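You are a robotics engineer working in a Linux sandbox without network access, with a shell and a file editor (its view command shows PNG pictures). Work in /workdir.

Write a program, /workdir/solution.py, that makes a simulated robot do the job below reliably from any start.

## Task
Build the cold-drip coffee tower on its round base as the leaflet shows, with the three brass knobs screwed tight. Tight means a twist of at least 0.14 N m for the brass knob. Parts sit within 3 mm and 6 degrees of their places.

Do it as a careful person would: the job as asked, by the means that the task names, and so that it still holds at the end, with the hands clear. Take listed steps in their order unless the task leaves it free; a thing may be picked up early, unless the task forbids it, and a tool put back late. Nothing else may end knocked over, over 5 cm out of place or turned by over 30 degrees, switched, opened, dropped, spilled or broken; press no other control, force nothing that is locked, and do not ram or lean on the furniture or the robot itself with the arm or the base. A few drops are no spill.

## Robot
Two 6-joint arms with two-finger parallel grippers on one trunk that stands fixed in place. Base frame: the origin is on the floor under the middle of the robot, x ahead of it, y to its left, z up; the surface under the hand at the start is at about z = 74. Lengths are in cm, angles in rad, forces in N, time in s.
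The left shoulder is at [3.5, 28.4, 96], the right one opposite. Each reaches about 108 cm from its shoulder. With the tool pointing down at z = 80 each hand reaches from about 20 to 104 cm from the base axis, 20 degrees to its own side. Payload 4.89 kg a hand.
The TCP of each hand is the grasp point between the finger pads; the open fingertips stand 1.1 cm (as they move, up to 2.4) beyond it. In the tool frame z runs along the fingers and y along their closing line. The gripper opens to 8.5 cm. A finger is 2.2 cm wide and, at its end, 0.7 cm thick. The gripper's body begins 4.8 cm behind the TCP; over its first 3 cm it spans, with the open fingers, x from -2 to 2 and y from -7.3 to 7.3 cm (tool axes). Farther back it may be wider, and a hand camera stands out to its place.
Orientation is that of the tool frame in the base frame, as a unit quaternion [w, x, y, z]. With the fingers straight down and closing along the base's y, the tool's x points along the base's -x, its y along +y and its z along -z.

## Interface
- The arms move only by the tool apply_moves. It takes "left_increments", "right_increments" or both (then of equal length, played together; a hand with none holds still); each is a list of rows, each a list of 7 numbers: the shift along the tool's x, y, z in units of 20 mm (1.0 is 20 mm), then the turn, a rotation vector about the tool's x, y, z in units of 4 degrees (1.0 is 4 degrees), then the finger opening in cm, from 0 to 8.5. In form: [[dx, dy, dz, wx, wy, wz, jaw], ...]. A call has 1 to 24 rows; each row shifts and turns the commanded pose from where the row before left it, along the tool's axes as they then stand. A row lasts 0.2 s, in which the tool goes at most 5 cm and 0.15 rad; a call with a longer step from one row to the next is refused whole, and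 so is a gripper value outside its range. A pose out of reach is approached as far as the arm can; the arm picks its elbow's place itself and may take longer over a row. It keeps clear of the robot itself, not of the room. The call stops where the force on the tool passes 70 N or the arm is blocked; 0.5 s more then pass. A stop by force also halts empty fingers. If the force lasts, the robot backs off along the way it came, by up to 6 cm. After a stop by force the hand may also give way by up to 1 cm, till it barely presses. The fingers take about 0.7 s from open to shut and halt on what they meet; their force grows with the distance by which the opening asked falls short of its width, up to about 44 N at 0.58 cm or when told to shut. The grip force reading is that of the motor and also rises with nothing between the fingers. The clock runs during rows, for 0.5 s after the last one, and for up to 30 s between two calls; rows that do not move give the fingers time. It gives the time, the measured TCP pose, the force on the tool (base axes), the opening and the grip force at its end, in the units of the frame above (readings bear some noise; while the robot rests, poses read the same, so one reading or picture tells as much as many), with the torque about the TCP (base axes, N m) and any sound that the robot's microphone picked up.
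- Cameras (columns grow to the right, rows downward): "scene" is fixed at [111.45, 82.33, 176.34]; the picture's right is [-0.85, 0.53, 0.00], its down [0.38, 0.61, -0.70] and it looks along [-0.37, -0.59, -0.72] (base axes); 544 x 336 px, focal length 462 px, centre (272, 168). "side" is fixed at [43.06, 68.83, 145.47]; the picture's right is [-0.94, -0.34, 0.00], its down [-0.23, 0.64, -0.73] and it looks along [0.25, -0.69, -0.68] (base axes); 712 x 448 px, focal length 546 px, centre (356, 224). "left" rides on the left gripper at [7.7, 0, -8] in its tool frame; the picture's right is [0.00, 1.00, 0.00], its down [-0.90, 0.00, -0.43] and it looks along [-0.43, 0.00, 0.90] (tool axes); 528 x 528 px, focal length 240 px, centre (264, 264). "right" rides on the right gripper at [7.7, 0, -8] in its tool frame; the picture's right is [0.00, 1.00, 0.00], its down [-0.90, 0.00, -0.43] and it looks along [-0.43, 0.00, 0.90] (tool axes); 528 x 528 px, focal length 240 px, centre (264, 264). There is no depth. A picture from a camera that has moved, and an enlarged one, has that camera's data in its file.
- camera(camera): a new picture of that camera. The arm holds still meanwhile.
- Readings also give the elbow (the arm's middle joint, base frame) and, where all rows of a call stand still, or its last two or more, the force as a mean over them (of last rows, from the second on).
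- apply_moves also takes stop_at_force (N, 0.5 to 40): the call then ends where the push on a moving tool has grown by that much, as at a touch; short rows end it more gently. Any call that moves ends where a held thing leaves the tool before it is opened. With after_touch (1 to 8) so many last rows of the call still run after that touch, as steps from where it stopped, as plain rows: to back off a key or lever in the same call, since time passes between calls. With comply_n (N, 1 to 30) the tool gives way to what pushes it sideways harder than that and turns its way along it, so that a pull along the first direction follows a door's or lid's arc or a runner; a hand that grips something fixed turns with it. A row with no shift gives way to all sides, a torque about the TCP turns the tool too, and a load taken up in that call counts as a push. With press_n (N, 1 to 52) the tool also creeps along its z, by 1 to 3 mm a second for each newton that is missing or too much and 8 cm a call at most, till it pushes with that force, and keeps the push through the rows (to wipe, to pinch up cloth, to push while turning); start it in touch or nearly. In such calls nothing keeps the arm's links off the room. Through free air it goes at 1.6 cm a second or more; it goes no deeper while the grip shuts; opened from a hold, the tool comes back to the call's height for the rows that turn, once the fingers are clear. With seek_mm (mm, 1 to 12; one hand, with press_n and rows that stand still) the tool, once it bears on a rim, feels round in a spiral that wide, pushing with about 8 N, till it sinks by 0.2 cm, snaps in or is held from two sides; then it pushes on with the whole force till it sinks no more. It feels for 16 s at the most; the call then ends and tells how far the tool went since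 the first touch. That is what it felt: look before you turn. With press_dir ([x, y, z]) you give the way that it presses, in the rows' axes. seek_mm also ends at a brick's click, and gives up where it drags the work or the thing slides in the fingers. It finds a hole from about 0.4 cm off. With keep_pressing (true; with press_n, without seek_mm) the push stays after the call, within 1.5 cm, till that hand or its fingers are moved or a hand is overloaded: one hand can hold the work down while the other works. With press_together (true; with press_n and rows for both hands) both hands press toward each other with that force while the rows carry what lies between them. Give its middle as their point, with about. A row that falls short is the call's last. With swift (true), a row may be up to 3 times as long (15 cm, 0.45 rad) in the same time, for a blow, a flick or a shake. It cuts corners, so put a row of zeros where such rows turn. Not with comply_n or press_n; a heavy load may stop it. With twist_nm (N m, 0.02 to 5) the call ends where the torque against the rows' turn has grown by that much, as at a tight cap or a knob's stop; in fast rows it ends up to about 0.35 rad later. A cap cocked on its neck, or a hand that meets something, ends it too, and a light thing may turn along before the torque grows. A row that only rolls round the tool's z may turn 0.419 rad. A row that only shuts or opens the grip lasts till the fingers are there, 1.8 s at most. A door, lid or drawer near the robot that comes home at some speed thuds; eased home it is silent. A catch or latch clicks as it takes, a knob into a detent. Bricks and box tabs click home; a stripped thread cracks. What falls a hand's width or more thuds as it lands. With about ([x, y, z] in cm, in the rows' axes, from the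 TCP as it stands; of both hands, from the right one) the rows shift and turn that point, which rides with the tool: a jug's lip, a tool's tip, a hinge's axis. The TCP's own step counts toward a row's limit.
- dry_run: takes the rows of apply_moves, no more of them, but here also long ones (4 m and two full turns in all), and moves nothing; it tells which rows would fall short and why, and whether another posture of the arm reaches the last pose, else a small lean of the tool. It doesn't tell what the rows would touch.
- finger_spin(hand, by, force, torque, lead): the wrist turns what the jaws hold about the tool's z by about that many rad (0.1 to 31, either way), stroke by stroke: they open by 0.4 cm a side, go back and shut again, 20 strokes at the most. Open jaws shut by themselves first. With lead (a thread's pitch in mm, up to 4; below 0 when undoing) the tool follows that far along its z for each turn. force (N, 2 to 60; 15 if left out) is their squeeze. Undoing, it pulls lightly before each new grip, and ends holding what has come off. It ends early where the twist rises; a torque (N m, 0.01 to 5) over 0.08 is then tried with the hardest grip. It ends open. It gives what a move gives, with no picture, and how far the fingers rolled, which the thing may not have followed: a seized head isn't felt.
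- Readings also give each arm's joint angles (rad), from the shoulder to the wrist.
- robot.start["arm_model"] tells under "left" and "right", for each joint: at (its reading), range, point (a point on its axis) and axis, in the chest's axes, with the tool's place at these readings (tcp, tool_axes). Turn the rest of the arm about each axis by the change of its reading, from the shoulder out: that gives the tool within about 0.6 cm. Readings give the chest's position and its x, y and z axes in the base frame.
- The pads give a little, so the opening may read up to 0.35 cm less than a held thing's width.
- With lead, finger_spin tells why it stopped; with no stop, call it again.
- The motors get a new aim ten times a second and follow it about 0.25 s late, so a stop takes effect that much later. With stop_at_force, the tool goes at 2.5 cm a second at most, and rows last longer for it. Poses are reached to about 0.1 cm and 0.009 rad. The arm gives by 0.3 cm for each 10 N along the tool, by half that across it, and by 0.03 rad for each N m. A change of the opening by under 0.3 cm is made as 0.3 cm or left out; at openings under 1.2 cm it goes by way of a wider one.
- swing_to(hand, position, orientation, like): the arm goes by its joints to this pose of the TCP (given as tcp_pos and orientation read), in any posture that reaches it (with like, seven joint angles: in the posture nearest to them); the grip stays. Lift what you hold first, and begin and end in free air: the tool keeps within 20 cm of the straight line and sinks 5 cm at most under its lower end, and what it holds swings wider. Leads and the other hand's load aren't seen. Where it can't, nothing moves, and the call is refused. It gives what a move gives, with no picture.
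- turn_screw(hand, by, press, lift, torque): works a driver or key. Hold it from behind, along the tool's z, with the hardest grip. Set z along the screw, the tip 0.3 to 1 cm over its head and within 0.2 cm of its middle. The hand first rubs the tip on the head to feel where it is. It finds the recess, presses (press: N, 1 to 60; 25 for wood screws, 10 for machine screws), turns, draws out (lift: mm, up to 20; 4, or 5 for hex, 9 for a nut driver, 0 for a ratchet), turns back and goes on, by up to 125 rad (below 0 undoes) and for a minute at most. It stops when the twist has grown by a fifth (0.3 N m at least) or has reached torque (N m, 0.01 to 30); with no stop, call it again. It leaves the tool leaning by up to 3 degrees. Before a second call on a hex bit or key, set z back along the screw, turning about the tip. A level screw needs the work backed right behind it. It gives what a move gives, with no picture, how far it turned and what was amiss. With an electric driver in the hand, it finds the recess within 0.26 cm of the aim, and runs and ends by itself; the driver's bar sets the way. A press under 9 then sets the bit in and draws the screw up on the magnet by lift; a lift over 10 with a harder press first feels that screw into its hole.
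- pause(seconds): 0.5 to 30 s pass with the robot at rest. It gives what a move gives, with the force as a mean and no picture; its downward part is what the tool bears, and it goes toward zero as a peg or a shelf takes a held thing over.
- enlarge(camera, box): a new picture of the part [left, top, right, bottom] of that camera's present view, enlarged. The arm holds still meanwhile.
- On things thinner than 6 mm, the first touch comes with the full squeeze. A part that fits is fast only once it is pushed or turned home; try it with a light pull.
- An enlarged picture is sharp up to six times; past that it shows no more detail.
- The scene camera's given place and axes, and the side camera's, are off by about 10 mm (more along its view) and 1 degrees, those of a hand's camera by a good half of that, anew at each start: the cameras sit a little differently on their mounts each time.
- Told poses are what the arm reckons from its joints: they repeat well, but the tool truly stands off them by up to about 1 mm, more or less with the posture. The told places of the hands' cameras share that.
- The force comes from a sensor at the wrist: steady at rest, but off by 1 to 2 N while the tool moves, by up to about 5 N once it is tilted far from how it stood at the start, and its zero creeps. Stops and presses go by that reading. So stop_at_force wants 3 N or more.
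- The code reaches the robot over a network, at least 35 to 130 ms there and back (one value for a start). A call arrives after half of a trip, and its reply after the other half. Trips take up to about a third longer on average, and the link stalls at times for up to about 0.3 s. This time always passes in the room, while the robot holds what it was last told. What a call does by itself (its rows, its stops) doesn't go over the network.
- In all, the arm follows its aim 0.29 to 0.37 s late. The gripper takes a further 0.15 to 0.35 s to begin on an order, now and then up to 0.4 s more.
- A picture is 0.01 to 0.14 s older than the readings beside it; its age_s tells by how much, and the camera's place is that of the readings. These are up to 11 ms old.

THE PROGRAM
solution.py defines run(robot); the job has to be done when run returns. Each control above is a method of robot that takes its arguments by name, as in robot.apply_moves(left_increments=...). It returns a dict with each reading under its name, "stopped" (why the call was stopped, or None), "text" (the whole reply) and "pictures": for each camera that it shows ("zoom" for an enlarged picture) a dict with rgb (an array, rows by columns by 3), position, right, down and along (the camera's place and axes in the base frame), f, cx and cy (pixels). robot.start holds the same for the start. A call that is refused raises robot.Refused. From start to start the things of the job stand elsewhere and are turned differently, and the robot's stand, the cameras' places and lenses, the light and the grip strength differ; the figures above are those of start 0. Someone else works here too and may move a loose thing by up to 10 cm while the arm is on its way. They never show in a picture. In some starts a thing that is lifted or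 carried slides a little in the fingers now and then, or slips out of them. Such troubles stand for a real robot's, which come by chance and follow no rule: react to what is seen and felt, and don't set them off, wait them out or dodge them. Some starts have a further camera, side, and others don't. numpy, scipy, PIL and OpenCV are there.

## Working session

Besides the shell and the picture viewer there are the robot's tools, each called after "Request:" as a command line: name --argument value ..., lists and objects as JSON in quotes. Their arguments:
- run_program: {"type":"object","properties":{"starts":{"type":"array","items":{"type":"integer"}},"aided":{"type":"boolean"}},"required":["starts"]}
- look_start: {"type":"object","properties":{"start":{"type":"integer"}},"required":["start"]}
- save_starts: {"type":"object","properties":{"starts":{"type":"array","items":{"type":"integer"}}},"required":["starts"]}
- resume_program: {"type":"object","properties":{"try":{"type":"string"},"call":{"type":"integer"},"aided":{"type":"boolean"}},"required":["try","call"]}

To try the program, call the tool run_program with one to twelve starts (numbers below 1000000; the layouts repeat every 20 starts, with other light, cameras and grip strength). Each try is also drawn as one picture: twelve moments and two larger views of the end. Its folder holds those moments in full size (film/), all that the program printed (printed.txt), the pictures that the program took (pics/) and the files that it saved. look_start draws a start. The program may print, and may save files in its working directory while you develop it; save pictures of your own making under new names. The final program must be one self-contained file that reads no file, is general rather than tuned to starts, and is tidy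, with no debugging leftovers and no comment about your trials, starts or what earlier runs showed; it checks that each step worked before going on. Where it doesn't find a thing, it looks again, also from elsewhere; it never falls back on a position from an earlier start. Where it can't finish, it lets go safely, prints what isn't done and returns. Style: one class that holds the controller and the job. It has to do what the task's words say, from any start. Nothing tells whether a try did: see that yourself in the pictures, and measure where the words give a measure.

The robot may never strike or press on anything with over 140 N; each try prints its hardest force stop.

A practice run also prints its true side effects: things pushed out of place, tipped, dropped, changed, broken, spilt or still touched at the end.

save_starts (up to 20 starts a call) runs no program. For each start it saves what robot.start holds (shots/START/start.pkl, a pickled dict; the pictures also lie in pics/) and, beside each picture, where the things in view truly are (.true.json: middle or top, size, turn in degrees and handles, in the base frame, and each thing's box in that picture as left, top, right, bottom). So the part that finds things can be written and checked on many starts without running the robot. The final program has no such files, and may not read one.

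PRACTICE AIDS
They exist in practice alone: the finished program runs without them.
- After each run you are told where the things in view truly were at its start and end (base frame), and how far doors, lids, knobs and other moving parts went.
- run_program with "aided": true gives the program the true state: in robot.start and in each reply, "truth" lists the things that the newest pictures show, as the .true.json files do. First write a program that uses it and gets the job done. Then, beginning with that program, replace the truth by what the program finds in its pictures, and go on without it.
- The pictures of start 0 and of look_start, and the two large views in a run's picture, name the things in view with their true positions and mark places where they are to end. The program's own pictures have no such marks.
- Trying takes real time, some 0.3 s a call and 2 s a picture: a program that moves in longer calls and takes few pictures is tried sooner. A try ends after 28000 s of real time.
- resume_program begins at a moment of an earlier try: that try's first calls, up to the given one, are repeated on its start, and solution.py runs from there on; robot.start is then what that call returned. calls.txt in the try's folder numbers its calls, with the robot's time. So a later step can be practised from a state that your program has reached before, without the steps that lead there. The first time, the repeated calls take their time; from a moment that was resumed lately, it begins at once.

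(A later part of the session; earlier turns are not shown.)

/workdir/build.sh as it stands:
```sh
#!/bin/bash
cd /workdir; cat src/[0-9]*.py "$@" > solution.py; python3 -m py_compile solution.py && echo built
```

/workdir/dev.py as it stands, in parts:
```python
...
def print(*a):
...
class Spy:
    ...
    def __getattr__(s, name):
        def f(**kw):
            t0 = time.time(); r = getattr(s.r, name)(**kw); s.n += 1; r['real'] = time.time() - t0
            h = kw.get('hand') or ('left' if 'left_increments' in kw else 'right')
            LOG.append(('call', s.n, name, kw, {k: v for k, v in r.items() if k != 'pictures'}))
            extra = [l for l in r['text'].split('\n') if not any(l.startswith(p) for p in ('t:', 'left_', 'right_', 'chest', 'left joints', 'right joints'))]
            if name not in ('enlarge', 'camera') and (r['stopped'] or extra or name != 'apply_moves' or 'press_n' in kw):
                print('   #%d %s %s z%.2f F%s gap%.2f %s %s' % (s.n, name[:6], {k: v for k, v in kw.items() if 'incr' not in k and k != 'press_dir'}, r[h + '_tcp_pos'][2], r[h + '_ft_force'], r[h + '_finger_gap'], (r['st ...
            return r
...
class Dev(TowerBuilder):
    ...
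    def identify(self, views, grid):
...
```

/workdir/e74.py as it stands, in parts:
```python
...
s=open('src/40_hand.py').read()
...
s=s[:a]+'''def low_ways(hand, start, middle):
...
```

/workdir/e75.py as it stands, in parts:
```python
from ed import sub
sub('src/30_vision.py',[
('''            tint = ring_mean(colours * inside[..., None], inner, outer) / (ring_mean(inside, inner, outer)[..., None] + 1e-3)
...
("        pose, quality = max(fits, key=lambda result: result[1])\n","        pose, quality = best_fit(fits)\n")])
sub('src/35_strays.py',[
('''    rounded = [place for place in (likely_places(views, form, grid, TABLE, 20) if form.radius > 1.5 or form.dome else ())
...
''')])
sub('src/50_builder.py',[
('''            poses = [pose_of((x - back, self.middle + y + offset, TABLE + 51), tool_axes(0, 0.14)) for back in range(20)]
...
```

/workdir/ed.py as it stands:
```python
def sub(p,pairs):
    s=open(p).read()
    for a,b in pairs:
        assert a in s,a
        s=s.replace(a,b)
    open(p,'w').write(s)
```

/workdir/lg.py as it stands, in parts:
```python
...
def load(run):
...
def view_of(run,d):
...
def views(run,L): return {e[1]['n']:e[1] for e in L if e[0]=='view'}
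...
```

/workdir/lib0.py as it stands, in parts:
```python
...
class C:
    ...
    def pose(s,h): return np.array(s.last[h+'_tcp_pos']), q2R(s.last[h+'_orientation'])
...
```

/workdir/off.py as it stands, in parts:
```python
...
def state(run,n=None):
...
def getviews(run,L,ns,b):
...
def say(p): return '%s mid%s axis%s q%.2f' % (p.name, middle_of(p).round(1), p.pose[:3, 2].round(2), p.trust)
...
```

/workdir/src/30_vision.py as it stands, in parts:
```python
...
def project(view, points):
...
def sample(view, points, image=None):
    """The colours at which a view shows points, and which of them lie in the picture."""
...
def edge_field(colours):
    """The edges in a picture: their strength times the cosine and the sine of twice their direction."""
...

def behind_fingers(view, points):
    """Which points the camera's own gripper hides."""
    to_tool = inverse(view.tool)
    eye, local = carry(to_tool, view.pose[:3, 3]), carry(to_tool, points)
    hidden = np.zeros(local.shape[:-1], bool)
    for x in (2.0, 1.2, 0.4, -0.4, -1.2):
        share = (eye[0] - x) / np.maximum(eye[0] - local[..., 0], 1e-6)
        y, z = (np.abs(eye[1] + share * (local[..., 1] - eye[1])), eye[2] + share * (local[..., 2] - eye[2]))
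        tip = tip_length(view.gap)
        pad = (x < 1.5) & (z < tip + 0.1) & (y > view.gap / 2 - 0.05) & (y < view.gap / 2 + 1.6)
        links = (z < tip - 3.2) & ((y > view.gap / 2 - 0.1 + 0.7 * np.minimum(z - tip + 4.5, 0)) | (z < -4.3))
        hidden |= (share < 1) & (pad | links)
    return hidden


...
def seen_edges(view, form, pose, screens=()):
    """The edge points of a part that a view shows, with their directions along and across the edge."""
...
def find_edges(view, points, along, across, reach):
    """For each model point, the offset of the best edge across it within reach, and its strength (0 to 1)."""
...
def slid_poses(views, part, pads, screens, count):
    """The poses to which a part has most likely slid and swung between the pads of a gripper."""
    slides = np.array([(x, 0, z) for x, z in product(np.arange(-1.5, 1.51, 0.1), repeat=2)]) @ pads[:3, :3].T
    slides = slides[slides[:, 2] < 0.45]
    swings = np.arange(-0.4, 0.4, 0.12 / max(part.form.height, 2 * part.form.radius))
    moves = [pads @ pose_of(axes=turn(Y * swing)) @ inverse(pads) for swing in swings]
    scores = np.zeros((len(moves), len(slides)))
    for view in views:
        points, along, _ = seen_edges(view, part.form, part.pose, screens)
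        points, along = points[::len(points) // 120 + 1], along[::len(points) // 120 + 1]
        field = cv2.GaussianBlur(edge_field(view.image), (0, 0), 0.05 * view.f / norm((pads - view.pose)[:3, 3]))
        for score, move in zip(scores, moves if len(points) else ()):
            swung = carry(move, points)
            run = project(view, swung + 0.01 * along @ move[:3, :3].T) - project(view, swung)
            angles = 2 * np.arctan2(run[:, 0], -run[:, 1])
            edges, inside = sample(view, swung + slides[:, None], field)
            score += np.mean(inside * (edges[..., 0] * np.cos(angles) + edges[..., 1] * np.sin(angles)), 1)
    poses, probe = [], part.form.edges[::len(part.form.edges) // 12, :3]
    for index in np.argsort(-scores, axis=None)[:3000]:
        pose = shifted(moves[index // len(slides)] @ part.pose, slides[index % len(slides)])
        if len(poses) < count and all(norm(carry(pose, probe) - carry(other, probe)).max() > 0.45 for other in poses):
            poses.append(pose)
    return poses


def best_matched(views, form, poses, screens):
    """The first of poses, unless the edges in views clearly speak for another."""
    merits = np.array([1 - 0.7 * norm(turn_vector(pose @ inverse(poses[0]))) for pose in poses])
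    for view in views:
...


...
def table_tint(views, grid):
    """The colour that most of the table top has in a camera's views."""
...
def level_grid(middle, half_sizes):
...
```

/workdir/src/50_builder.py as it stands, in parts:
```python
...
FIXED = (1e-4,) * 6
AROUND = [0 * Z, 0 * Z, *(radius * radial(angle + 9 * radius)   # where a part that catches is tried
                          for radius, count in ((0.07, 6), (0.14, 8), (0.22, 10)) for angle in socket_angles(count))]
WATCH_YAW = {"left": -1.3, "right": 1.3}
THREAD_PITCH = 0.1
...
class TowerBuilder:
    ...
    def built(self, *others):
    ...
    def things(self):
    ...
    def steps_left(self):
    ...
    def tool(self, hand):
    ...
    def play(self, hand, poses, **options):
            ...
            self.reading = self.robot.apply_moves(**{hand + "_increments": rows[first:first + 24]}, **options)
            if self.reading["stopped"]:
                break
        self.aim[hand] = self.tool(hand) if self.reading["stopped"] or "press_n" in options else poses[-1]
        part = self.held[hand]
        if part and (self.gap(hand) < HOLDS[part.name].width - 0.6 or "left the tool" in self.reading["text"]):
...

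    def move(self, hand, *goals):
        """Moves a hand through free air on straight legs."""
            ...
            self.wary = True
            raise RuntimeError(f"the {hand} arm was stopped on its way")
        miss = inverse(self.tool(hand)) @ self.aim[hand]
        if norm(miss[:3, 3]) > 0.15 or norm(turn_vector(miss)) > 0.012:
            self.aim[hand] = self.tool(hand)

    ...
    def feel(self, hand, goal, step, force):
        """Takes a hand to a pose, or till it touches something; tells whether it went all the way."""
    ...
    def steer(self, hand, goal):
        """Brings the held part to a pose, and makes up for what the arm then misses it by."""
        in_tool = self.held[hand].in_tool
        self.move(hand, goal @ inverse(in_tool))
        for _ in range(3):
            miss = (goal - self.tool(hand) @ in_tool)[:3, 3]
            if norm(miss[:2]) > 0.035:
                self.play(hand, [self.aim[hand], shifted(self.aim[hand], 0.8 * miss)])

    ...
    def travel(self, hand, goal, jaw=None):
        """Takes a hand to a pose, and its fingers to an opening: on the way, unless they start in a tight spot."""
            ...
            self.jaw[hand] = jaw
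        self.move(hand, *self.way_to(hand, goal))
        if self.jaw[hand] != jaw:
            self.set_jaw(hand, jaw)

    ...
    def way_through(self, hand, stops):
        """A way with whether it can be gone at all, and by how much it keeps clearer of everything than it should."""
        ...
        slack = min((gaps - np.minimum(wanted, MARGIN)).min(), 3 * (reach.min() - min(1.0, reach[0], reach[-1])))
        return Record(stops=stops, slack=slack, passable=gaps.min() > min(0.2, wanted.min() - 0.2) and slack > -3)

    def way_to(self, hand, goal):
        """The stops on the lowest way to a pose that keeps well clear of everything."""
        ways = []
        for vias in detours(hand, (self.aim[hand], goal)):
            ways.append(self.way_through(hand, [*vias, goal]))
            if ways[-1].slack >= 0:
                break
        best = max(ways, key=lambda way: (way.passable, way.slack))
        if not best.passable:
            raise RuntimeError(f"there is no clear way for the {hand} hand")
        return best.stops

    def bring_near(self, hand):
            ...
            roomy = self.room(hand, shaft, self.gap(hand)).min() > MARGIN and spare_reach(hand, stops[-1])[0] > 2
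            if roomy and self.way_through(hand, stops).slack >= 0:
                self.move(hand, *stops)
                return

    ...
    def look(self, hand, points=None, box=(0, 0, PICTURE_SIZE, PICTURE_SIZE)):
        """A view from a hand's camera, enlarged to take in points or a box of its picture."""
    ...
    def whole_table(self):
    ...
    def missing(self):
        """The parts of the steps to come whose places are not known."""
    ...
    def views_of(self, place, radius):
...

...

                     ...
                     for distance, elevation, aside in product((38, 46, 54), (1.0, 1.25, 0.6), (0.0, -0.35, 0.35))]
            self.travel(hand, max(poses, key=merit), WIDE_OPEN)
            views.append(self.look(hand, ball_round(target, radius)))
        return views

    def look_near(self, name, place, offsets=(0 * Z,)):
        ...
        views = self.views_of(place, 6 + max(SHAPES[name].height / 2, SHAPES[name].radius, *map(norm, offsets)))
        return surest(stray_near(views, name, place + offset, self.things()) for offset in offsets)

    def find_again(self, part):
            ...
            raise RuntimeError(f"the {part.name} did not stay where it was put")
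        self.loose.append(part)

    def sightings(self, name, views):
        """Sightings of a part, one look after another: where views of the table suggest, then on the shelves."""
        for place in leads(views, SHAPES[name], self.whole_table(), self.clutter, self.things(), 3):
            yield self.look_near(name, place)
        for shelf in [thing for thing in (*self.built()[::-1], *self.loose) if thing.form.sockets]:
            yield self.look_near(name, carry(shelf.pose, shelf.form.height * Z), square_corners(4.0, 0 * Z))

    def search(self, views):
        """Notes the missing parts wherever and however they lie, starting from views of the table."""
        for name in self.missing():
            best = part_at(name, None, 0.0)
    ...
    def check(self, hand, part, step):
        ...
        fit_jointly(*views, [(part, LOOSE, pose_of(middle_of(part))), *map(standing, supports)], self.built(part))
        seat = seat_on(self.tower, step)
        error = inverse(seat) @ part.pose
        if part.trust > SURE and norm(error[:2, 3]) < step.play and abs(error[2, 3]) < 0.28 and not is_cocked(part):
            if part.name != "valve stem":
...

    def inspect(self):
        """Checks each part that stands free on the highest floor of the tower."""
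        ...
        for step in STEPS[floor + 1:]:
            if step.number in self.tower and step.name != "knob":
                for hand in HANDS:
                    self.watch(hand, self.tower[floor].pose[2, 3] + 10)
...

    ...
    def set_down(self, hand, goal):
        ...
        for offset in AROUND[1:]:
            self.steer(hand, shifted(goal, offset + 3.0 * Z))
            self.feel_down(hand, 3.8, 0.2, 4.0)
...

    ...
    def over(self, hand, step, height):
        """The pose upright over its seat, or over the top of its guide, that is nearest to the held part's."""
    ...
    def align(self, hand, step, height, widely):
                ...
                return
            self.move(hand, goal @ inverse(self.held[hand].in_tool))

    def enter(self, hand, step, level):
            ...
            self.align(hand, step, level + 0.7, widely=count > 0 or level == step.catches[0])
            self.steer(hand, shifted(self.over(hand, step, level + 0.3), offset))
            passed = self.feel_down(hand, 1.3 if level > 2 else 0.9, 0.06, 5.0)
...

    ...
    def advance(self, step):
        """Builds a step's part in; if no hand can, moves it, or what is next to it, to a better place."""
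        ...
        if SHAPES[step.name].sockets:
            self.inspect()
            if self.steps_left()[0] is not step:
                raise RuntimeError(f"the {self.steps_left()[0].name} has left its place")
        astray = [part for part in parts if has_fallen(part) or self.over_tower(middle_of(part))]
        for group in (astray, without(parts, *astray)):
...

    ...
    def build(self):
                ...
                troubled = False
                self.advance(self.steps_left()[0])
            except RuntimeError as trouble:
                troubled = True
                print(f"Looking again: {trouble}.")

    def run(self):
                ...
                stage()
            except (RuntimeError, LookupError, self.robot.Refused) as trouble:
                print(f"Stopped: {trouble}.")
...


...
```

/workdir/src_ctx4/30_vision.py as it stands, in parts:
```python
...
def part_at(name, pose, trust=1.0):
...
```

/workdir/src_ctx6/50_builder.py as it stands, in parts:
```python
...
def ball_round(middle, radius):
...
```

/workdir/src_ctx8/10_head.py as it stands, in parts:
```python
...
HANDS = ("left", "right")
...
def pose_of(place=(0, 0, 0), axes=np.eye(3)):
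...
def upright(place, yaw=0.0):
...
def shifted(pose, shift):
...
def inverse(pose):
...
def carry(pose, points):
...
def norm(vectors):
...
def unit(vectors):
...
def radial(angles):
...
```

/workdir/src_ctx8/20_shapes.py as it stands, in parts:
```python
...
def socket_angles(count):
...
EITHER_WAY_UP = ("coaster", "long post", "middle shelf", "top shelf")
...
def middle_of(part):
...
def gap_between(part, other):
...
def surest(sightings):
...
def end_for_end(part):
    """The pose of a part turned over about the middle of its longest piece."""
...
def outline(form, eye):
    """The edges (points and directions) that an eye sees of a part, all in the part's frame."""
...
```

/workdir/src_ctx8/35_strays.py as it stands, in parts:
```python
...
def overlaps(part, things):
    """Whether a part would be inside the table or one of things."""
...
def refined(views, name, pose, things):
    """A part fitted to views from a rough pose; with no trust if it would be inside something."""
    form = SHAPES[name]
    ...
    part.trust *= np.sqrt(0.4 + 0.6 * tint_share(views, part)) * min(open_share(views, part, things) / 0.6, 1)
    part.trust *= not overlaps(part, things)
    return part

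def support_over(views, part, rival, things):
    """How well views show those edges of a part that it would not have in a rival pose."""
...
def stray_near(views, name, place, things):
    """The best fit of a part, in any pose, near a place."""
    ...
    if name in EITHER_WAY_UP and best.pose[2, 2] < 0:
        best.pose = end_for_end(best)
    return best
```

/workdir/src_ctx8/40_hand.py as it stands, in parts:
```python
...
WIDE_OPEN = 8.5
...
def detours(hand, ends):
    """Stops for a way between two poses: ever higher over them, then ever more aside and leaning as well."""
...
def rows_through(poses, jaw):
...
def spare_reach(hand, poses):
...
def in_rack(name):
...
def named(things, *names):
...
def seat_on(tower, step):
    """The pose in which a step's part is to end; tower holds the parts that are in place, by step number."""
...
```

```bash
cd /workdir && python3 - <<'E'
from ed import sub
sub('src/30_vision.py',[
('''def behind_fingers(view, points):''','''def edges_along(view, field, points, along):
    """How strongly the edges of a field run along the given directions at points (-1 to 1)."""
    run = project(view, points + 0.01 * along) - project(view, points)
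    angles = 2 * np.arctan2(run[..., 0], -run[..., 1])
    edges, inside = sample(view, points, field)
    return inside * (edges[..., 0] * np.cos(angles) + edges[..., 1] * np.sin(angles))


def behind_fingers(view, points):'''),
('''            swung = carry(move, points)
            run = project(view, swung + 0.01 * along @ move[:3, :3].T) - project(view, swung)
            angles = 2 * np.arctan2(run[:, 0], -run[:, 1])
            edges, inside = sample(view, swung + slides[:, None], field)
            score += np.mean(inside * (edges[..., 0] * np.cos(angles) + edges[..., 1] * np.sin(angles)), 1)
''','''            score += edges_along(view, field, carry(move, points) + slides[:, None], along @ move[:3, :3].T).mean(1)
'''),
('''def best_matched(''','''def own_share(views, part, others, screens):
    """How well views show those edges of a part that none of others has (0 to 1)."""
    found = []
    for view in views:
        points, along, across = seen_edges(view, part.form, part.pose, screens)
        taken = [carry(other.pose, outline(other.form, carry(inverse(other.pose), view.pose[:3, 3]))[0])
                 for other in others if gap_between(part, other) < 1.5]
        own = cdist(points, np.vstack([np.empty((0, 3)), *taken])).min(1, initial=1.0) > 0.25
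        if own.any():
            offsets, strength, inside = find_edges(view, points[own], along[own], across[own], 0.1)
            spots = points[own] + offsets[:, None] * across[own]
            aligned = edges_along(view, unit(edge_field(view.image)), spots[None], along[own])[0] > 0.87
            found.extend((strength * aligned * (np.abs(offsets) < 0.07))[inside])
    return sum(found) / (len(found) + 5)


def best_matched('''),
])
E
cat > t103.py <<'E'
from off import *
import sys
np.set_printoptions(precision=1,suppress=True,linewidth=200)
for d in sorted(sum((glob.glob('runs/'+a) for a in sys.argv[1:]),[])):
    run=d[5:]; L,S=load(run)
    if run.endswith('417'): continue
    for e in L:
        if e[0]=='fit' and e[5] is None and e[4][1]>0.33:
            vs=[view_of(run,v) for v in e[1]]; things=[part_at(*t) for t in e[8]]; part=part_at(e[2],*e[4])
            b=own_share(vs,part,things,things); s=''
            if e[2] not in EITHER_WAY_UP and part.trust>0.42:
                r=refined(vs,e[2],end_for_end(part),things)
                if r.trust>0.7*part.trust: s='rival %.2f old %.2f new %.2f'%(r.trust,support_over(vs,part,r,things)-support_over(vs,r,part,things),own_share(vs,part,[r],things)-own_share(vs,r,[part],things))
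            print('%s q%.2f B%.2f %s:%d %s %s'%(e[2][:7].replace(' ','_'),part.trust,b,run[-3:],vs[0].n,middle_of(part).round().astype(int),s),flush=True)
    load.cache_clear()
E
python3 t103.py '026_start*' '023_*' '024_*' > /tmp/a.txt & python3 t103.py '027_start*' '025_*' > /tmp/b.txt; wait; cat /tmp/a.txt /tmp/b.txt | sort | sed 's/  */ /g' | awk '{printf "%s; ", $0} NR%2==0{print ""}'
```

```text
basket q0.70 B0.84 304:357 [ 70 -10 77] ; basket q0.72 B0.86 304:387 [74 -2 77] ; 
basket q0.77 B0.80 304:331 [61 -4 76] ; brew_cy q0.44 B0.36 301:368 [ 56 -25 77] rival 0.31 old 0.24 new 0.18; 
brew_cy q0.51 B0.47 309:257 [ 55 -55 78] rival 0.36 old 0.18 new 0.28; brew_cy q0.52 B0.42 318:273 [ 69 -15 78] ; 
brew_cy q0.53 B0.43 318:241 [ 69 -15 78] ; brew_cy q0.53 B0.50 316:380 [57 14 78] ; 
brew_cy q0.62 B0.56 301:431 [ 49 -55 78] ; brew_cy q0.65 B0.60 318:299 [ 85 -51 78] ; 
carafe q0.43 B0.37 310:89 [ 63 -27 77] rival 0.38 old 0.15 new 0.17; carafe q0.57 B0.52 316:103 [ 75 -16 78] rival 0.53 old 0.21 new 0.16; 
carafe q0.63 B0.55 408:289 [ 71 -21 78] rival 0.54 old 0.30 new 0.29; carafe q0.65 B0.57 302:146 [51 6 78] rival 0.58 old 0.29 new 0.26; 
carafe q0.65 B0.57 409:146 [61 -5 78] rival 0.57 old 0.36 new 0.24; carafe q0.65 B0.58 409:109 [61 -5 78] rival 0.57 old 0.34 new 0.26; 
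carafe q0.68 B0.67 302:192 [62 9 80] rival 0.64 old 0.17 new 0.18; carafe q0.71 B0.66 310:115 [ 86 -53 78] rival 0.64 old 0.24 new 0.28; 
coaster q0.44 B0.39 301:119 [90 -8 77] ; coaster q0.82 B0.84 303:61 [94 14 75] ; 
coaster q0.94 B0.93 301:126 [70 0 77] ; flask q0.47 B0.43 312:650 [ 87 -47 79] rival 0.34 old 0.43 new 0.33; 
flask q0.48 B0.38 304:784 [ 77 -38 77] ; flask q0.49 B0.44 312:743 [ 87 -47 79] ; 
flask q0.51 B0.48 312:695 [ 87 -47 79] ; flask q0.51 B0.48 312:792 [ 87 -47 79] ; 
flask q0.52 B0.41 304:756 [ 76 -21 77] ; flask q0.53 B0.48 312:602 [ 83 -49 79] ; 
flask q0.56 B0.52 312:718 [ 63 -51 79] ; flask q0.58 B0.51 415:609 [ 72 -41 79] ; 
flask q0.58 B0.53 312:625 [ 63 -50 79] ; flask q0.58 B0.54 312:672 [ 63 -50 79] ; 
flask q0.58 B0.55 304:810 [ 70 -14 79] ; flask q0.59 B0.55 312:768 [ 63 -50 79] ; 
flask q0.60 B0.54 412:584 [ 75 -47 79] ; flask_l q0.33 B0.15 314:983 [ 70 -10 92] ; 
flask_l q0.35 B0.21 314:917 [ 74 -14 94] ; flask_l q0.75 B0.77 308:850 [ 70 -43 75] rival 0.54 old 0.56 new 0.66; 
flask_l q0.76 B0.85 311:774 [ 71 -41 75] ; flask_l q0.79 B0.85 311:725 [ 71 -41 75] ; 
flask_l q0.83 B0.81 311:750 [ 62 -23 75] ; flask_l q0.84 B0.82 311:702 [ 62 -22 75] ; 
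flask_l q0.86 B0.84 311:799 [ 62 -23 75] ; funnel q0.70 B0.71 303:147 [ 75 -12 76] ; 
funnel q0.75 B0.77 303:173 [ 74 -38 75] ; knob q0.33 B0.30 317:1176 [98 -4 78] ; 
knob q0.33 B0.30 317:448 [98 -3 78] ; knob q0.33 B0.45 317:557 [71 0 80] ; 
knob q0.34 B0.21 317:730 [98 -3 77] ; knob q0.34 B0.30 317:668 [98 -3 78] ; 
knob q0.34 B0.32 317:861 [98 -4 78] ; knob q0.34 B0.34 317:923 [98 -4 78] ; 
knob q0.34 B0.40 317:706 [71 0 78] ; knob q0.34 B0.40 317:768 [71 0 78] ; 
knob q0.34 B0.42 317:1028 [71 0 78] ; knob q0.34 B0.43 317:1090 [71 0 78] ; 
knob q0.34 B0.43 317:961 [71 0 78] ; knob q0.35 B0.29 401:587 [93 -8 76] ; 
knob q0.35 B0.42 317:899 [71 0 78] ; knob q0.35 B0.43 317:1152 [71 0 78] ; 
knob q0.36 B0.43 317:837 [71 0 78] ; knob q0.39 B0.45 312:577 [67 4 78] ; 
knob q0.43 B0.43 312:570 [72 -3 92] rival 0.31 old -0.22 new -0.29; knob q0.56 B0.40 408:213 [ 87 -10 75] rival 0.42 old 0.47 new 0.72; 
knob q0.57 B0.33 302:94 [82 62 75] rival 0.51 old 0.11 new -0.07; knob q0.58 B0.46 408:236 [ 67 -55 75] ; 
knob q0.73 B0.61 405:593 [65 14 75] rival 0.55 old 0.41 new 0.44; knob q0.75 B0.68 408:753 [ 57 -56 75] rival 0.56 old 0.43 new 0.50; 
knob q0.76 B0.69 405:581 [56 11 75] rival 0.55 old 0.52 new 0.51; knob q0.78 B0.75 314:493 [60 2 75] ; 
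knob q0.79 B0.64 401:594 [71 20 75] rival 0.61 old 0.58 new 0.53; knob q0.79 B0.70 401:526 [73 17 75] rival 0.62 old 0.47 new 0.49; 
knob q0.80 B0.65 310:555 [ 76 -50 75] ; knob q0.81 B0.83 408:779 [ 66 -54 75] ; 
knob q0.83 B0.73 402:108 [81 17 75] rival 0.61 old 0.41 new 0.48; knob q0.83 B0.81 400:607 [ 76 -9 102] ; 
knob q0.84 B0.83 314:540 [56 -3 75] ; knob q0.85 B0.85 309:481 [59 -8 75] ; 
knob q0.86 B0.83 405:617 [68 42 75] ; knob q0.87 B0.83 302:58 [ 82 -41 75] ; 
knob q0.87 B0.88 309:506 [ 74 -40 75] ; knob q0.87 B0.88 309:553 [ 64 -15 75] ; 
knob q0.87 B0.88 314:518 [81 1 75] ; knob q0.87 B0.89 307:74 [ 62 -15 75] ; 
knob q0.88 B0.87 308:185 [ 71 -55 75] ; knob q0.88 B0.87 310:580 [ 58 -33 75] ; 
knob q0.88 B0.88 401:79 [ 57 -51 75] ; knob q0.88 B0.88 407:57 [ 62 -15 75] ; 
knob q0.88 B0.89 403:558 [ 76 -41 75] ; knob q0.89 B0.87 309:599 [89 24 75] ; 
knob q0.89 B0.90 301:59 [ 59 -52 75] ; knob q0.89 B0.90 309:530 [90 25 75] ; 
knob q0.89 B0.90 309:576 [85 22 75] ; knob q0.89 B0.90 309:674 [85 22 75] ; 
knob q0.89 B0.90 403:451 [62 -9 75] ; knob q0.89 B0.91 309:648 [89 25 75] ; 
knob q0.90 B0.86 402:74 [89 62 75] ; knob q0.90 B0.88 401:552 [86 47 75] ; 
knob q0.90 B0.88 401:616 [91 43 75] ; knob q0.90 B0.88 402:544 [62 53 75] ; 
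knob q0.90 B0.89 309:700 [89 25 75] ; knob q0.90 B0.89 404:75 [57 64 75] ; 
knob q0.90 B0.90 309:625 [85 22 75] ; knob q0.90 B0.90 409:58 [90 27 75] ; 
knob q0.90 B0.91 309:57 [86 22 75] ; knob q0.90 B0.92 301:84 [ 71 -53 75] ; 
knob q0.91 B0.87 401:52 [89 45 75] ; knob q0.91 B0.89 304:52 [67 73 75] ; 
knob q0.92 B0.89 402:132 [61 59 75] ; long_po q0.39 B0.21 302:354 [63 6 84] ; 
long_po q0.64 B0.67 304:192 [64 25 77] ; long_po q0.67 B0.64 414:235 [ 72 -27 75] ; 
long_po q0.74 B0.74 315:177 [58 -1 75] ; long_po q0.77 B0.69 301:237 [60 14 77] ; 
middle_ q0.79 B0.87 408:166 [91 42 75] ; middle_ q0.79 B0.91 303:318 [74 21 76] ; 
middle_ q0.87 B0.90 308:147 [93 40 75] ; middle_ q0.89 B0.91 308:390 [93 41 75] ; 
short_p q0.39 B0.36 309:375 [67 18 77] ; short_p q0.40 B0.09 309:402 [69 11 82] ; 
short_p q0.60 B0.64 316:572 [69 11 91] rival 0.58 old 0.47 new 0.24; short_p q0.62 B0.69 301:905 [62 14 77] rival 0.64 old 0.26 new 0.02; 
short_p q0.66 B0.64 414:572 [71 -6 75] rival 0.59 old 0.52 new 0.28; short_p q0.67 B0.65 414:541 [71 -6 75] rival 0.64 old 0.58 new 0.35; 
short_p q0.67 B0.66 301:932 [ 49 -16 75] rival 0.64 old 0.70 new 0.39; short_p q0.69 B0.66 302:702 [55 15 75] rival 0.68 old 0.51 new 0.20; 
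short_p q0.69 B0.70 302:1390 [55 15 75] rival 0.65 old 0.42 new 0.21; short_p q0.70 B0.68 301:1120 [ 49 -16 75] rival 0.65 old 0.68 new 0.40; 
short_p q0.70 B0.72 301:1174 [ 46 -17 75] rival 0.67 old 0.78 new 0.42; short_p q0.71 B0.69 302:1487 [55 15 75] rival 0.64 old 0.43 new 0.29; 
short_p q0.71 B0.70 301:1625 [ 47 -17 75] rival 0.66 old 0.78 new 0.41; short_p q0.71 B0.71 302:626 [55 15 75] rival 0.63 old 0.48 new 0.22; 
short_p q0.71 B0.72 302:1036 [55 15 75] rival 0.63 old 0.46 new 0.29; short_p q0.72 B0.71 301:1403 [ 47 -17 75] rival 0.66 old 0.76 new 0.46; 
short_p q0.74 B0.73 302:538 [55 15 75] rival 0.66 old 0.44 new 0.24; short_p q0.77 B0.81 311:356 [48 21 84] ; 
shower_ q0.40 B0.36 414:398 [ 96 -41 79] ; shower_ q0.57 B0.29 414:420 [ 68 -16 96] rival 0.43 old 0.13 new -0.38; 
top_she q0.76 B0.88 408:121 [ 89 -55 75] ; top_she q0.78 B0.88 408:673 [ 89 -55 75] ; 
top_she q0.85 B0.93 308:103 [ 93 -49 75] ; top_she q0.90 B0.91 304:564 [85 -5 76] ; 
valve_s q0.33 B0.15 315:716 [82 4 77] ; valve_s q0.37 B0.17 311:670 [73 1 92] ; 
valve_s q0.41 B0.36 311:677 [66 -3 82] ; valve_s q0.65 B0.51 313:635 [41 10 75] ; 
valve_s q0.70 B0.53 314:723 [66 -1 76] ; valve_s q0.71 B0.53 314:750 [83 1 75] ; 
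valve_s q0.72 B0.52 313:623 [51 12 75] ; 
```

```bash
cd /workdir && python3 - <<'E'
from ed import sub
sub('src/35_strays.py',[
('''    """A part fitted to views from a rough pose; with no trust if it would be inside something."""''',
'''    """A part fitted to views from a rough pose; with no trust if it would be inside something, and with less if
    nothing known would bear it."""'''),
('''    part.trust *= not overlaps(part, things)
''','''    borne = form.sockets or overlaps(part_at(name, shifted(part.pose, -0.9 * Z)), things)
    part.trust *= 0.0 if overlaps(part, things) else 1.0 if borne else 0.75
'''),
('''        best.pose = end_for_end(best)
''','''        best.pose = end_for_end(best)
    best.trust = min(best.trust, 1.3 * own_share(views, best, things, things))
'''),
])
E
grep -a NEAR runs/027_start417/log.txt | cut -c1-170 | head -12; cat > t104.py <<'E'
from off import *
import cProfile,pstats,sys
np.set_printoptions(precision=1,suppress=True,linewidth=200)
run=sys.argv[1]; L,S=load(run)
e=[e for e in L if e[0]=='fit' and e[5] is None and e[1][0]['n']==int(sys.argv[2])][0]
vs=[view_of(run,v) for v in e[1]]; things=[part_at(*t) for t in e[8]]
cProfile.run('p=stray_near(vs,e[2],e[6]+np.array([4,4,0]),things)','/tmp/p'); print(say(p)); pstats.Stats('/tmp/p').sort_stats('cumtime').print_stats(14)
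E
```

```text
  NEAR [77.5 46.6 74.3] [149, 151, 153] top shelf mid[77.2 46.4 74.7] axis[-0. -0.  1.] q0.80 cpu 12
  NEAR [43.  48.1 74. ] [393, 395, 397] brew cylinder mid[38.4 52.1 78.9] axis[-0.16  0.99  0.  ] q0.13 cpu 12
  NEAR [ 62.  -19.4  74. ] [402, 404, 406] brew cylinder mid[ 62.3 -19.3  78.3] axis[0. 0. 1.] q0.29 cpu 28
  NEAR [96.  19.1 74. ] [409, 411, 413] brew cylinder mid[100.6  18.2  79.9] axis[-0.56 -0.79  0.27] q0.22 cpu 9
  NEAR [67.9 -3.  90.4] [416, 418, 420] brew cylinder mid[77.  -6.2 94.9] axis[-0.72  0.22 -0.66] q0.19 cpu 59
  NEAR [68.  -2.9 76.4] [423, 425, 428] brew cylinder mid[69.9  0.9 81.8] axis[0.13 0.82 0.56] q0.23 cpu 293
  NEAR [77.2 46.4 75.4] [431, 433, 435] brew cylinder mid[76.4 47.5 80. ] axis[ 0.15 -0.21 -0.97] q0.15 cpu 35
  NEAR [97.2 49.1 74. ] [437, 439, 441] knob mid[98.6 47.4 75. ] axis[-0.89  0.45  0.  ] q0.16 cpu 2
  NEAR [ 49.  -10.2  74. ] [446, 448, 450] knob mid[ 49.1 -10.3  75.2] axis[0. 0. 1.] q0.59 cpu 5
  NEAR [42.5 48.1 74. ] [453, 455, 457] flask mid[38.1 48.2 79.1] axis[-0.83  0.03 -0.55] q0.13 cpu 14
  NEAR [95.8 18.8 74. ] [460, 462, 464] flask mid[99.1 18.3 79.8] axis[ 0.24  0.97 -0.04] q0.19 cpu 13
  NEAR [70.8 -0.9 74. ] [467, 469, 471] flask mid[67.3  2.7 79.8] axis[ 0.65 -0.72  0.23] q0.15 cpu 18
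```

```bash
cd /workdir && python3 t104.py 027_start417 423 | grep -v "^$" | cut -c1-130 | head -22
```

```text
brew cylinder mid[69.9  0.9 81.8] axis[0.1 0.8 0.6] q0.13
Mon Jan  4 08:04:43 2027    /tmp/p
         1335614 function calls in 75.525 seconds
   Ordered by: cumulative time
   List reduced from 247 to 14 due to restriction <14>
   ncalls  tottime  percall  cumtime  percall filename:lineno(function)
        1    0.000    0.000   75.525   75.525 {built-in method builtins.exec}
        1    0.000    0.000   75.525   75.525 <string>:1(<module>)
        1    0.001    0.001   75.525   75.525 <string>:871(stray_near)
      518    0.011    0.000   68.691    0.133 {built-in method builtins.sum}
        1    0.063    0.063   68.046   68.046 <string>:795(likely_poses)
     1972    0.471    0.000   67.871    0.034 <string>:808(<genexpr>)
     1479    0.296    0.000   66.862    0.045 <string>:779(match_map)
     5916    0.016    0.000   64.986    0.011 <string>:790(<genexpr>)
     4437   64.971    0.015   64.971    0.015 {filter2D}
       11    0.000    0.000    6.983    0.635 <string>:847(refined)
      312    0.082    0.000    6.631    0.021 <string>:319(seen_edges)
      237    0.005    0.000    6.240    0.026 <string>:353(edge_equations)
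       22    0.003    0.000    6.151    0.280 <string>:383(fit)
     4533    0.634    0.000    4.352    0.001 <string>:211(depth_in)
```

```bash
cd /workdir && python3 - <<'E'
from ed import sub
sub('src/50_builder.py',[
('''AROUND = [0 * Z, 0 * Z, *(radius * radial(angle + 9 * radius)   # where a part that catches is tried
                          for radius, count in ((0.07, 6), (0.14, 8), (0.22, 10)) for angle in socket_angles(count))]
''','''AROUND = [upright(radius * radial(angle + 9 * radius), twist * np.cos(angle))   # how a part that catches is tried
          for radius, twist, count in ((0, 0, 2), (0.07, 0, 6), (0, 0.014, 2), (0.14, 0, 8), (0.22, 0, 10))
          for angle in socket_angles(count)]
'''),
('''            if self.reading["stopped"]:
                break
        self.aim[hand] = self.tool(hand) if self.reading["stopped"] or "press_n" in options else poses[-1]
''','''            cut_short = self.reading["stopped"] or "out of reach" in self.reading["text"]
            if cut_short:
                break
        self.aim[hand] = self.tool(hand) if cut_short or "press_n" in options else poses[-1]
'''),
('''            raise RuntimeError(f"the {hand} arm was stopped on its way")
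''','''            raise RuntimeError(f"the {hand} arm was stopped on its way")
        if norm((self.tool(hand) - poses[-1])[:3, 3]) > 3:
            raise RuntimeError(f"the {hand} arm fell short of its goal")
'''),
('''        self.move(hand, goal @ inverse(in_tool))
        for _ in range(3):
            miss = (goal - self.tool(hand) @ in_tool)[:3, 3]
            if norm(miss[:2]) > 0.035:
''','''        self.feel(hand, goal @ inverse(in_tool), 0.4, 8.0)
        for _ in range(3):
            miss = (goal - self.tool(hand) @ in_tool)[:3, 3]
            if norm(miss[:2]) > 0.035 and norm(miss) < 0.4 and not self.reading["stopped"]:
'''),
('''        self.move(hand, *self.way_to(hand, goal))
''','''        way = next((way for way in self.ways_to(hand, goal) if not self.meets_itself(hand, way.poses)), None)
        if not way:
            raise RuntimeError(f"there is no clear way for the {hand} hand")
        self.move(hand, *way.stops)
'''),
('''        return Record(stops=stops, slack=slack, passable=gaps.min() > min(0.2, wanted.min() - 0.2) and slack > -3)

    def way_to(self, hand, goal):
        """The stops on the lowest way to a pose that keeps well clear of everything."""
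        ways = []
        for vias in detours(hand, (self.aim[hand], goal)):
            ways.append(self.way_through(hand, [*vias, goal]))
            if ways[-1].slack >= 0:
                break
        best = max(ways, key=lambda way: (way.passable, way.slack))
        if not best.passable:
            raise RuntimeError(f"there is no clear way for the {hand} hand")
        return best.stops
''','''        passable = gaps.min() > min(0.2, wanted.min() - 0.2) and slack > -3
        return Record(stops=stops, poses=poses, slack=slack, passable=passable)

    def ways_to(self, hand, goal):
        """Ways to a pose: those that keep well clear of everything, the lowest first, and then the tighter ones."""
        tight = []
        for vias in detours(hand, (self.aim[hand], goal)):
            way = self.way_through(hand, [*vias, goal])
            if way.slack >= 0:
                yield way
            elif way.passable:
                tight.append(way)
        yield from sorted(tight, key=lambda way: -way.slack)

    def meets_itself(self, hand, poses):
        """Whether the robot would be in its own arm's way, were that to go through poses."""
        rows = rows_through([self.aim[hand], *poses[::-(len(poses) // 24 + 1)][::-1]], self.jaw[hand])
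        return "would meet" in self.robot.dry_run(**{hand + "_increments": rows})["text"]
'''),
('''            if roomy and self.way_through(hand, stops).slack >= 0:
''','''            way = roomy and self.way_through(hand, stops)
            if way and way.slack >= 0 and not self.meets_itself(hand, way.poses):
'''),
('''            self.travel(hand, max(poses, key=merit), WIDE_OPEN)
            views.append(self.look(hand, ball_round(target, radius)))
''','''            for pose in sorted(poses, key=merit, reverse=True):
                if spare_reach(hand, pose)[0] > 1 and not self.meets_itself(hand, [pose]):
                    self.travel(hand, pose, WIDE_OPEN)
                    views.append(self.look(hand, ball_round(target, radius)))
                    break
'''),
('''        seat = seat_on(self.tower, step)
        error = inverse(seat) @ part.pose
''','''        part.trust, seat = own_share(views, part, self.built(), self.built()), seat_on(self.tower, step)
        error = inverse(seat) @ part.pose
'''),
('''            if step.number in self.tower and step.name != "knob":
''','''            held_down = step.name == "knob" or step.name == "coaster" and named(self.built(), "carafe")
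            if step.number in self.tower and not held_down:
'''),
("self.steer(hand, shifted(goal, offset + 3.0 * Z))","self.steer(hand, shifted(goal @ offset, 3.0 * Z))"),
("            self.move(hand, goal @ inverse(self.held[hand].in_tool))\n","            self.feel(hand, goal @ inverse(self.held[hand].in_tool), 0.4, 8.0)\n"),
("self.steer(hand, shifted(self.over(hand, step, level + 0.3), offset))","self.steer(hand, self.over(hand, step, level + 0.3) @ offset)"),
])
sub('dev.py',[("if name not in ('enlarge', 'camera') and","if name == 'dry_run':\n                if 'every row' not in r['text']: print('   #%d DRY %s' % (s.n, r['text'][:12] + r['text'][r['text'].find('('):][:90]))\n            elif name not in ('enlarge', 'camera') and")])
E
grep -ah "out of reach" runs/02[4-7]*/log.txt | grep -o "approached as far as the arm can: [^(]*" | sort | uniq -c | sort -rn | awk '{print $1, $9,$10,$11,$12,$13}' | tr '\n' ';'; grep -ah "out of reach" runs/02[67]*/log.txt | grep -av "{}" | cut -c1-250
```

```text
32 row 1   ;17 row 6   ;9 row 19   ;6 row 23   ;5 row 22   ;4 row 9   ;4 row 2   ;3 row 3   ;3 row 24   ;3 row 11   ;3 row 10   ;2 row 20   ;2 row 14   ;1 row 8   ;1 row 5   ;1 row 21   ;   #533 apply_ {'twist_nm': 0.1} z104.74 F[1.1, -1.0, 6.6] gap2.07  left hand out of reach, approached as far as the arm can: row 11 (row 11: joint 3 at its end (1 is at the shoulder); short by 0.2 cm and 0.087 rad)
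```

```bash
cd /workdir && python3 - <<'E'
from ed import sub
sub('src/50_builder.py',[
('''        return surest(stray_near(views, name, place + offset, self.things()) for offset in offsets)
''','''        found = [stray_near(views, name, place + offset, self.things()) for offset in offsets if views]
        return surest([part_at(name, pose_of(place), 0.0), *found])
'''),
('''                else:
                    self.loose.append(part)

    # ------------------------------------------------------------ planning
''','''                else:
                    self.loose.append(part)

    def confirm(self):
        """Makes sure that the parts on the highest floor of the tower are still in their places."""
        count = len(self.tower)
        self.inspect()
        if len(self.tower) < count:
            raise RuntimeError(f"the {self.steps_left()[0].name} has left its place")

    # ------------------------------------------------------------ planning
'''),
('''            self.inspect()
            if self.steps_left()[0] is not step:
                raise RuntimeError(f"the {self.steps_left()[0].name} has left its place")
''','''            self.confirm()
'''),
('''                self.advance(self.steps_left()[0])
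            except RuntimeError as trouble:
''','''                self.advance(self.steps_left()[0])
                if not self.steps_left():
                    self.confirm()
            except (RuntimeError, self.robot.Refused) as trouble:
'''),
("except (RuntimeError, LookupError, self.robot.Refused)","except (RuntimeError, LookupError, ValueError, self.robot.Refused)"),
])
E
cat t82.py | head -30; grep -a "^identify\|^calib" runs/027_start417/log.txt | cut -c1-400 | head -4
```

```text
from off import *
import sys
for d in sorted(glob.glob('runs/02[3-7]*')):
    run=d[5:]
    try: b,L=state(run)
    except Exception as e: continue
    V=views(run,L); s=''
    for h in HANDS:
        ns=[n for n in V if V[n]['hand']==h]
        sv=[view_of(run,V[n]) for n in ns[:3]]
        g=level_grid((72,b.middle),(18,50))
        px=[]
        for v in sv:
            c,i=sample(v,g+TABLE*Z); px.append(c[i])
        px=np.vstack(px)
        v=view_of(run,V[ns[4]]); c,i=sample(v,(b.tower[0].pose[:3,3]+11*radial(socket_angles(90)))[None])
        c2,i2=sample(v,(b.tower[0].pose[:3,3]+2.4*Z+4.5*radial(socket_angles(90)))[None])
        s+=' | %s true %s close %s base %s'%(b.table_tint[h],np.median(px,0),np.median(c[i],0),np.median(c2[i2],0)-np.median(c[i],0))
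    print(run[-3:],s)
calib left [67.96 -3.01 74.  ] 0.81
calib right [68.   -2.91 74.  ] 0.76
identify [3, 5, 7, 9, 11, 13] top s[ 82.1 -22.8]0.59 middl[83.3 26.1]0.48 coast[88.9  9. ]0.41 knob[53.5  3.9]0.33 knob[62.7  9. ]0.30 MISSING ['carafe', 'funnel', 'brew cylinder', 'basket', 'shower disk', 'knob', 'flask', 'flask lid'] funne[ 62. -32.]0.30 knob[ 49. -10.]0.30 flask[ 52. -21.]0.27
identify [34, 36, 38] funne[ 62.1 -32.3]0.33 MISSING ['carafe', 'brew cylinder', 'basket', 'shower disk', 'knob', 'flask', 'flask lid'] showe[ 61. -26.]0.05 flask[ 60. -27.]0.05 showe[ 60. -37.]0.04
```

```bash
cd /workdir && cat > t105.py <<'E'
from off import *
run='027_start417'; L,S=load(run); b,L=state(run,min(S)); vs=getviews(run,L,[3,5,7,9,11,13],b)
for h in HANDS:
    own=[v for v in vs if v.hand==h]; t=table_tint(own,level_grid((72,0),(18,50))); print(h,t)
    for v in own: v.table=t
b.loose=[p for p in b.loose if in_rack(p.name)]
b.identify(vs,b.whole_table()); print([(p.name[:5],round(float(p.trust),2)) for p in b.loose],b.missing())
E
python3 t105.py; ./build.sh dev.py; awk 'length>120' src/*.py
```

```text
left [4.76 0.18 0.31]
right [ 4.98 -0.06  0.18]
[('long ', 0.66), ('long ', 0.66), ('long ', 0.66), ('short', 0.66), ('short', 0.66), ('short', 0.66), ('valve', 0.66), ('funne', 0.64), ('top s', 0.59), ('coast', 0.52), ('middl', 0.48), ('flask', 0.48), ('knob', 0.44), ('flask', 0.42), ('showe', 0.4), ('baske', 0.37), ('knob', 0.37), ('knob', 0.33), ('brew ', 0.31)] ['carafe']
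built
```

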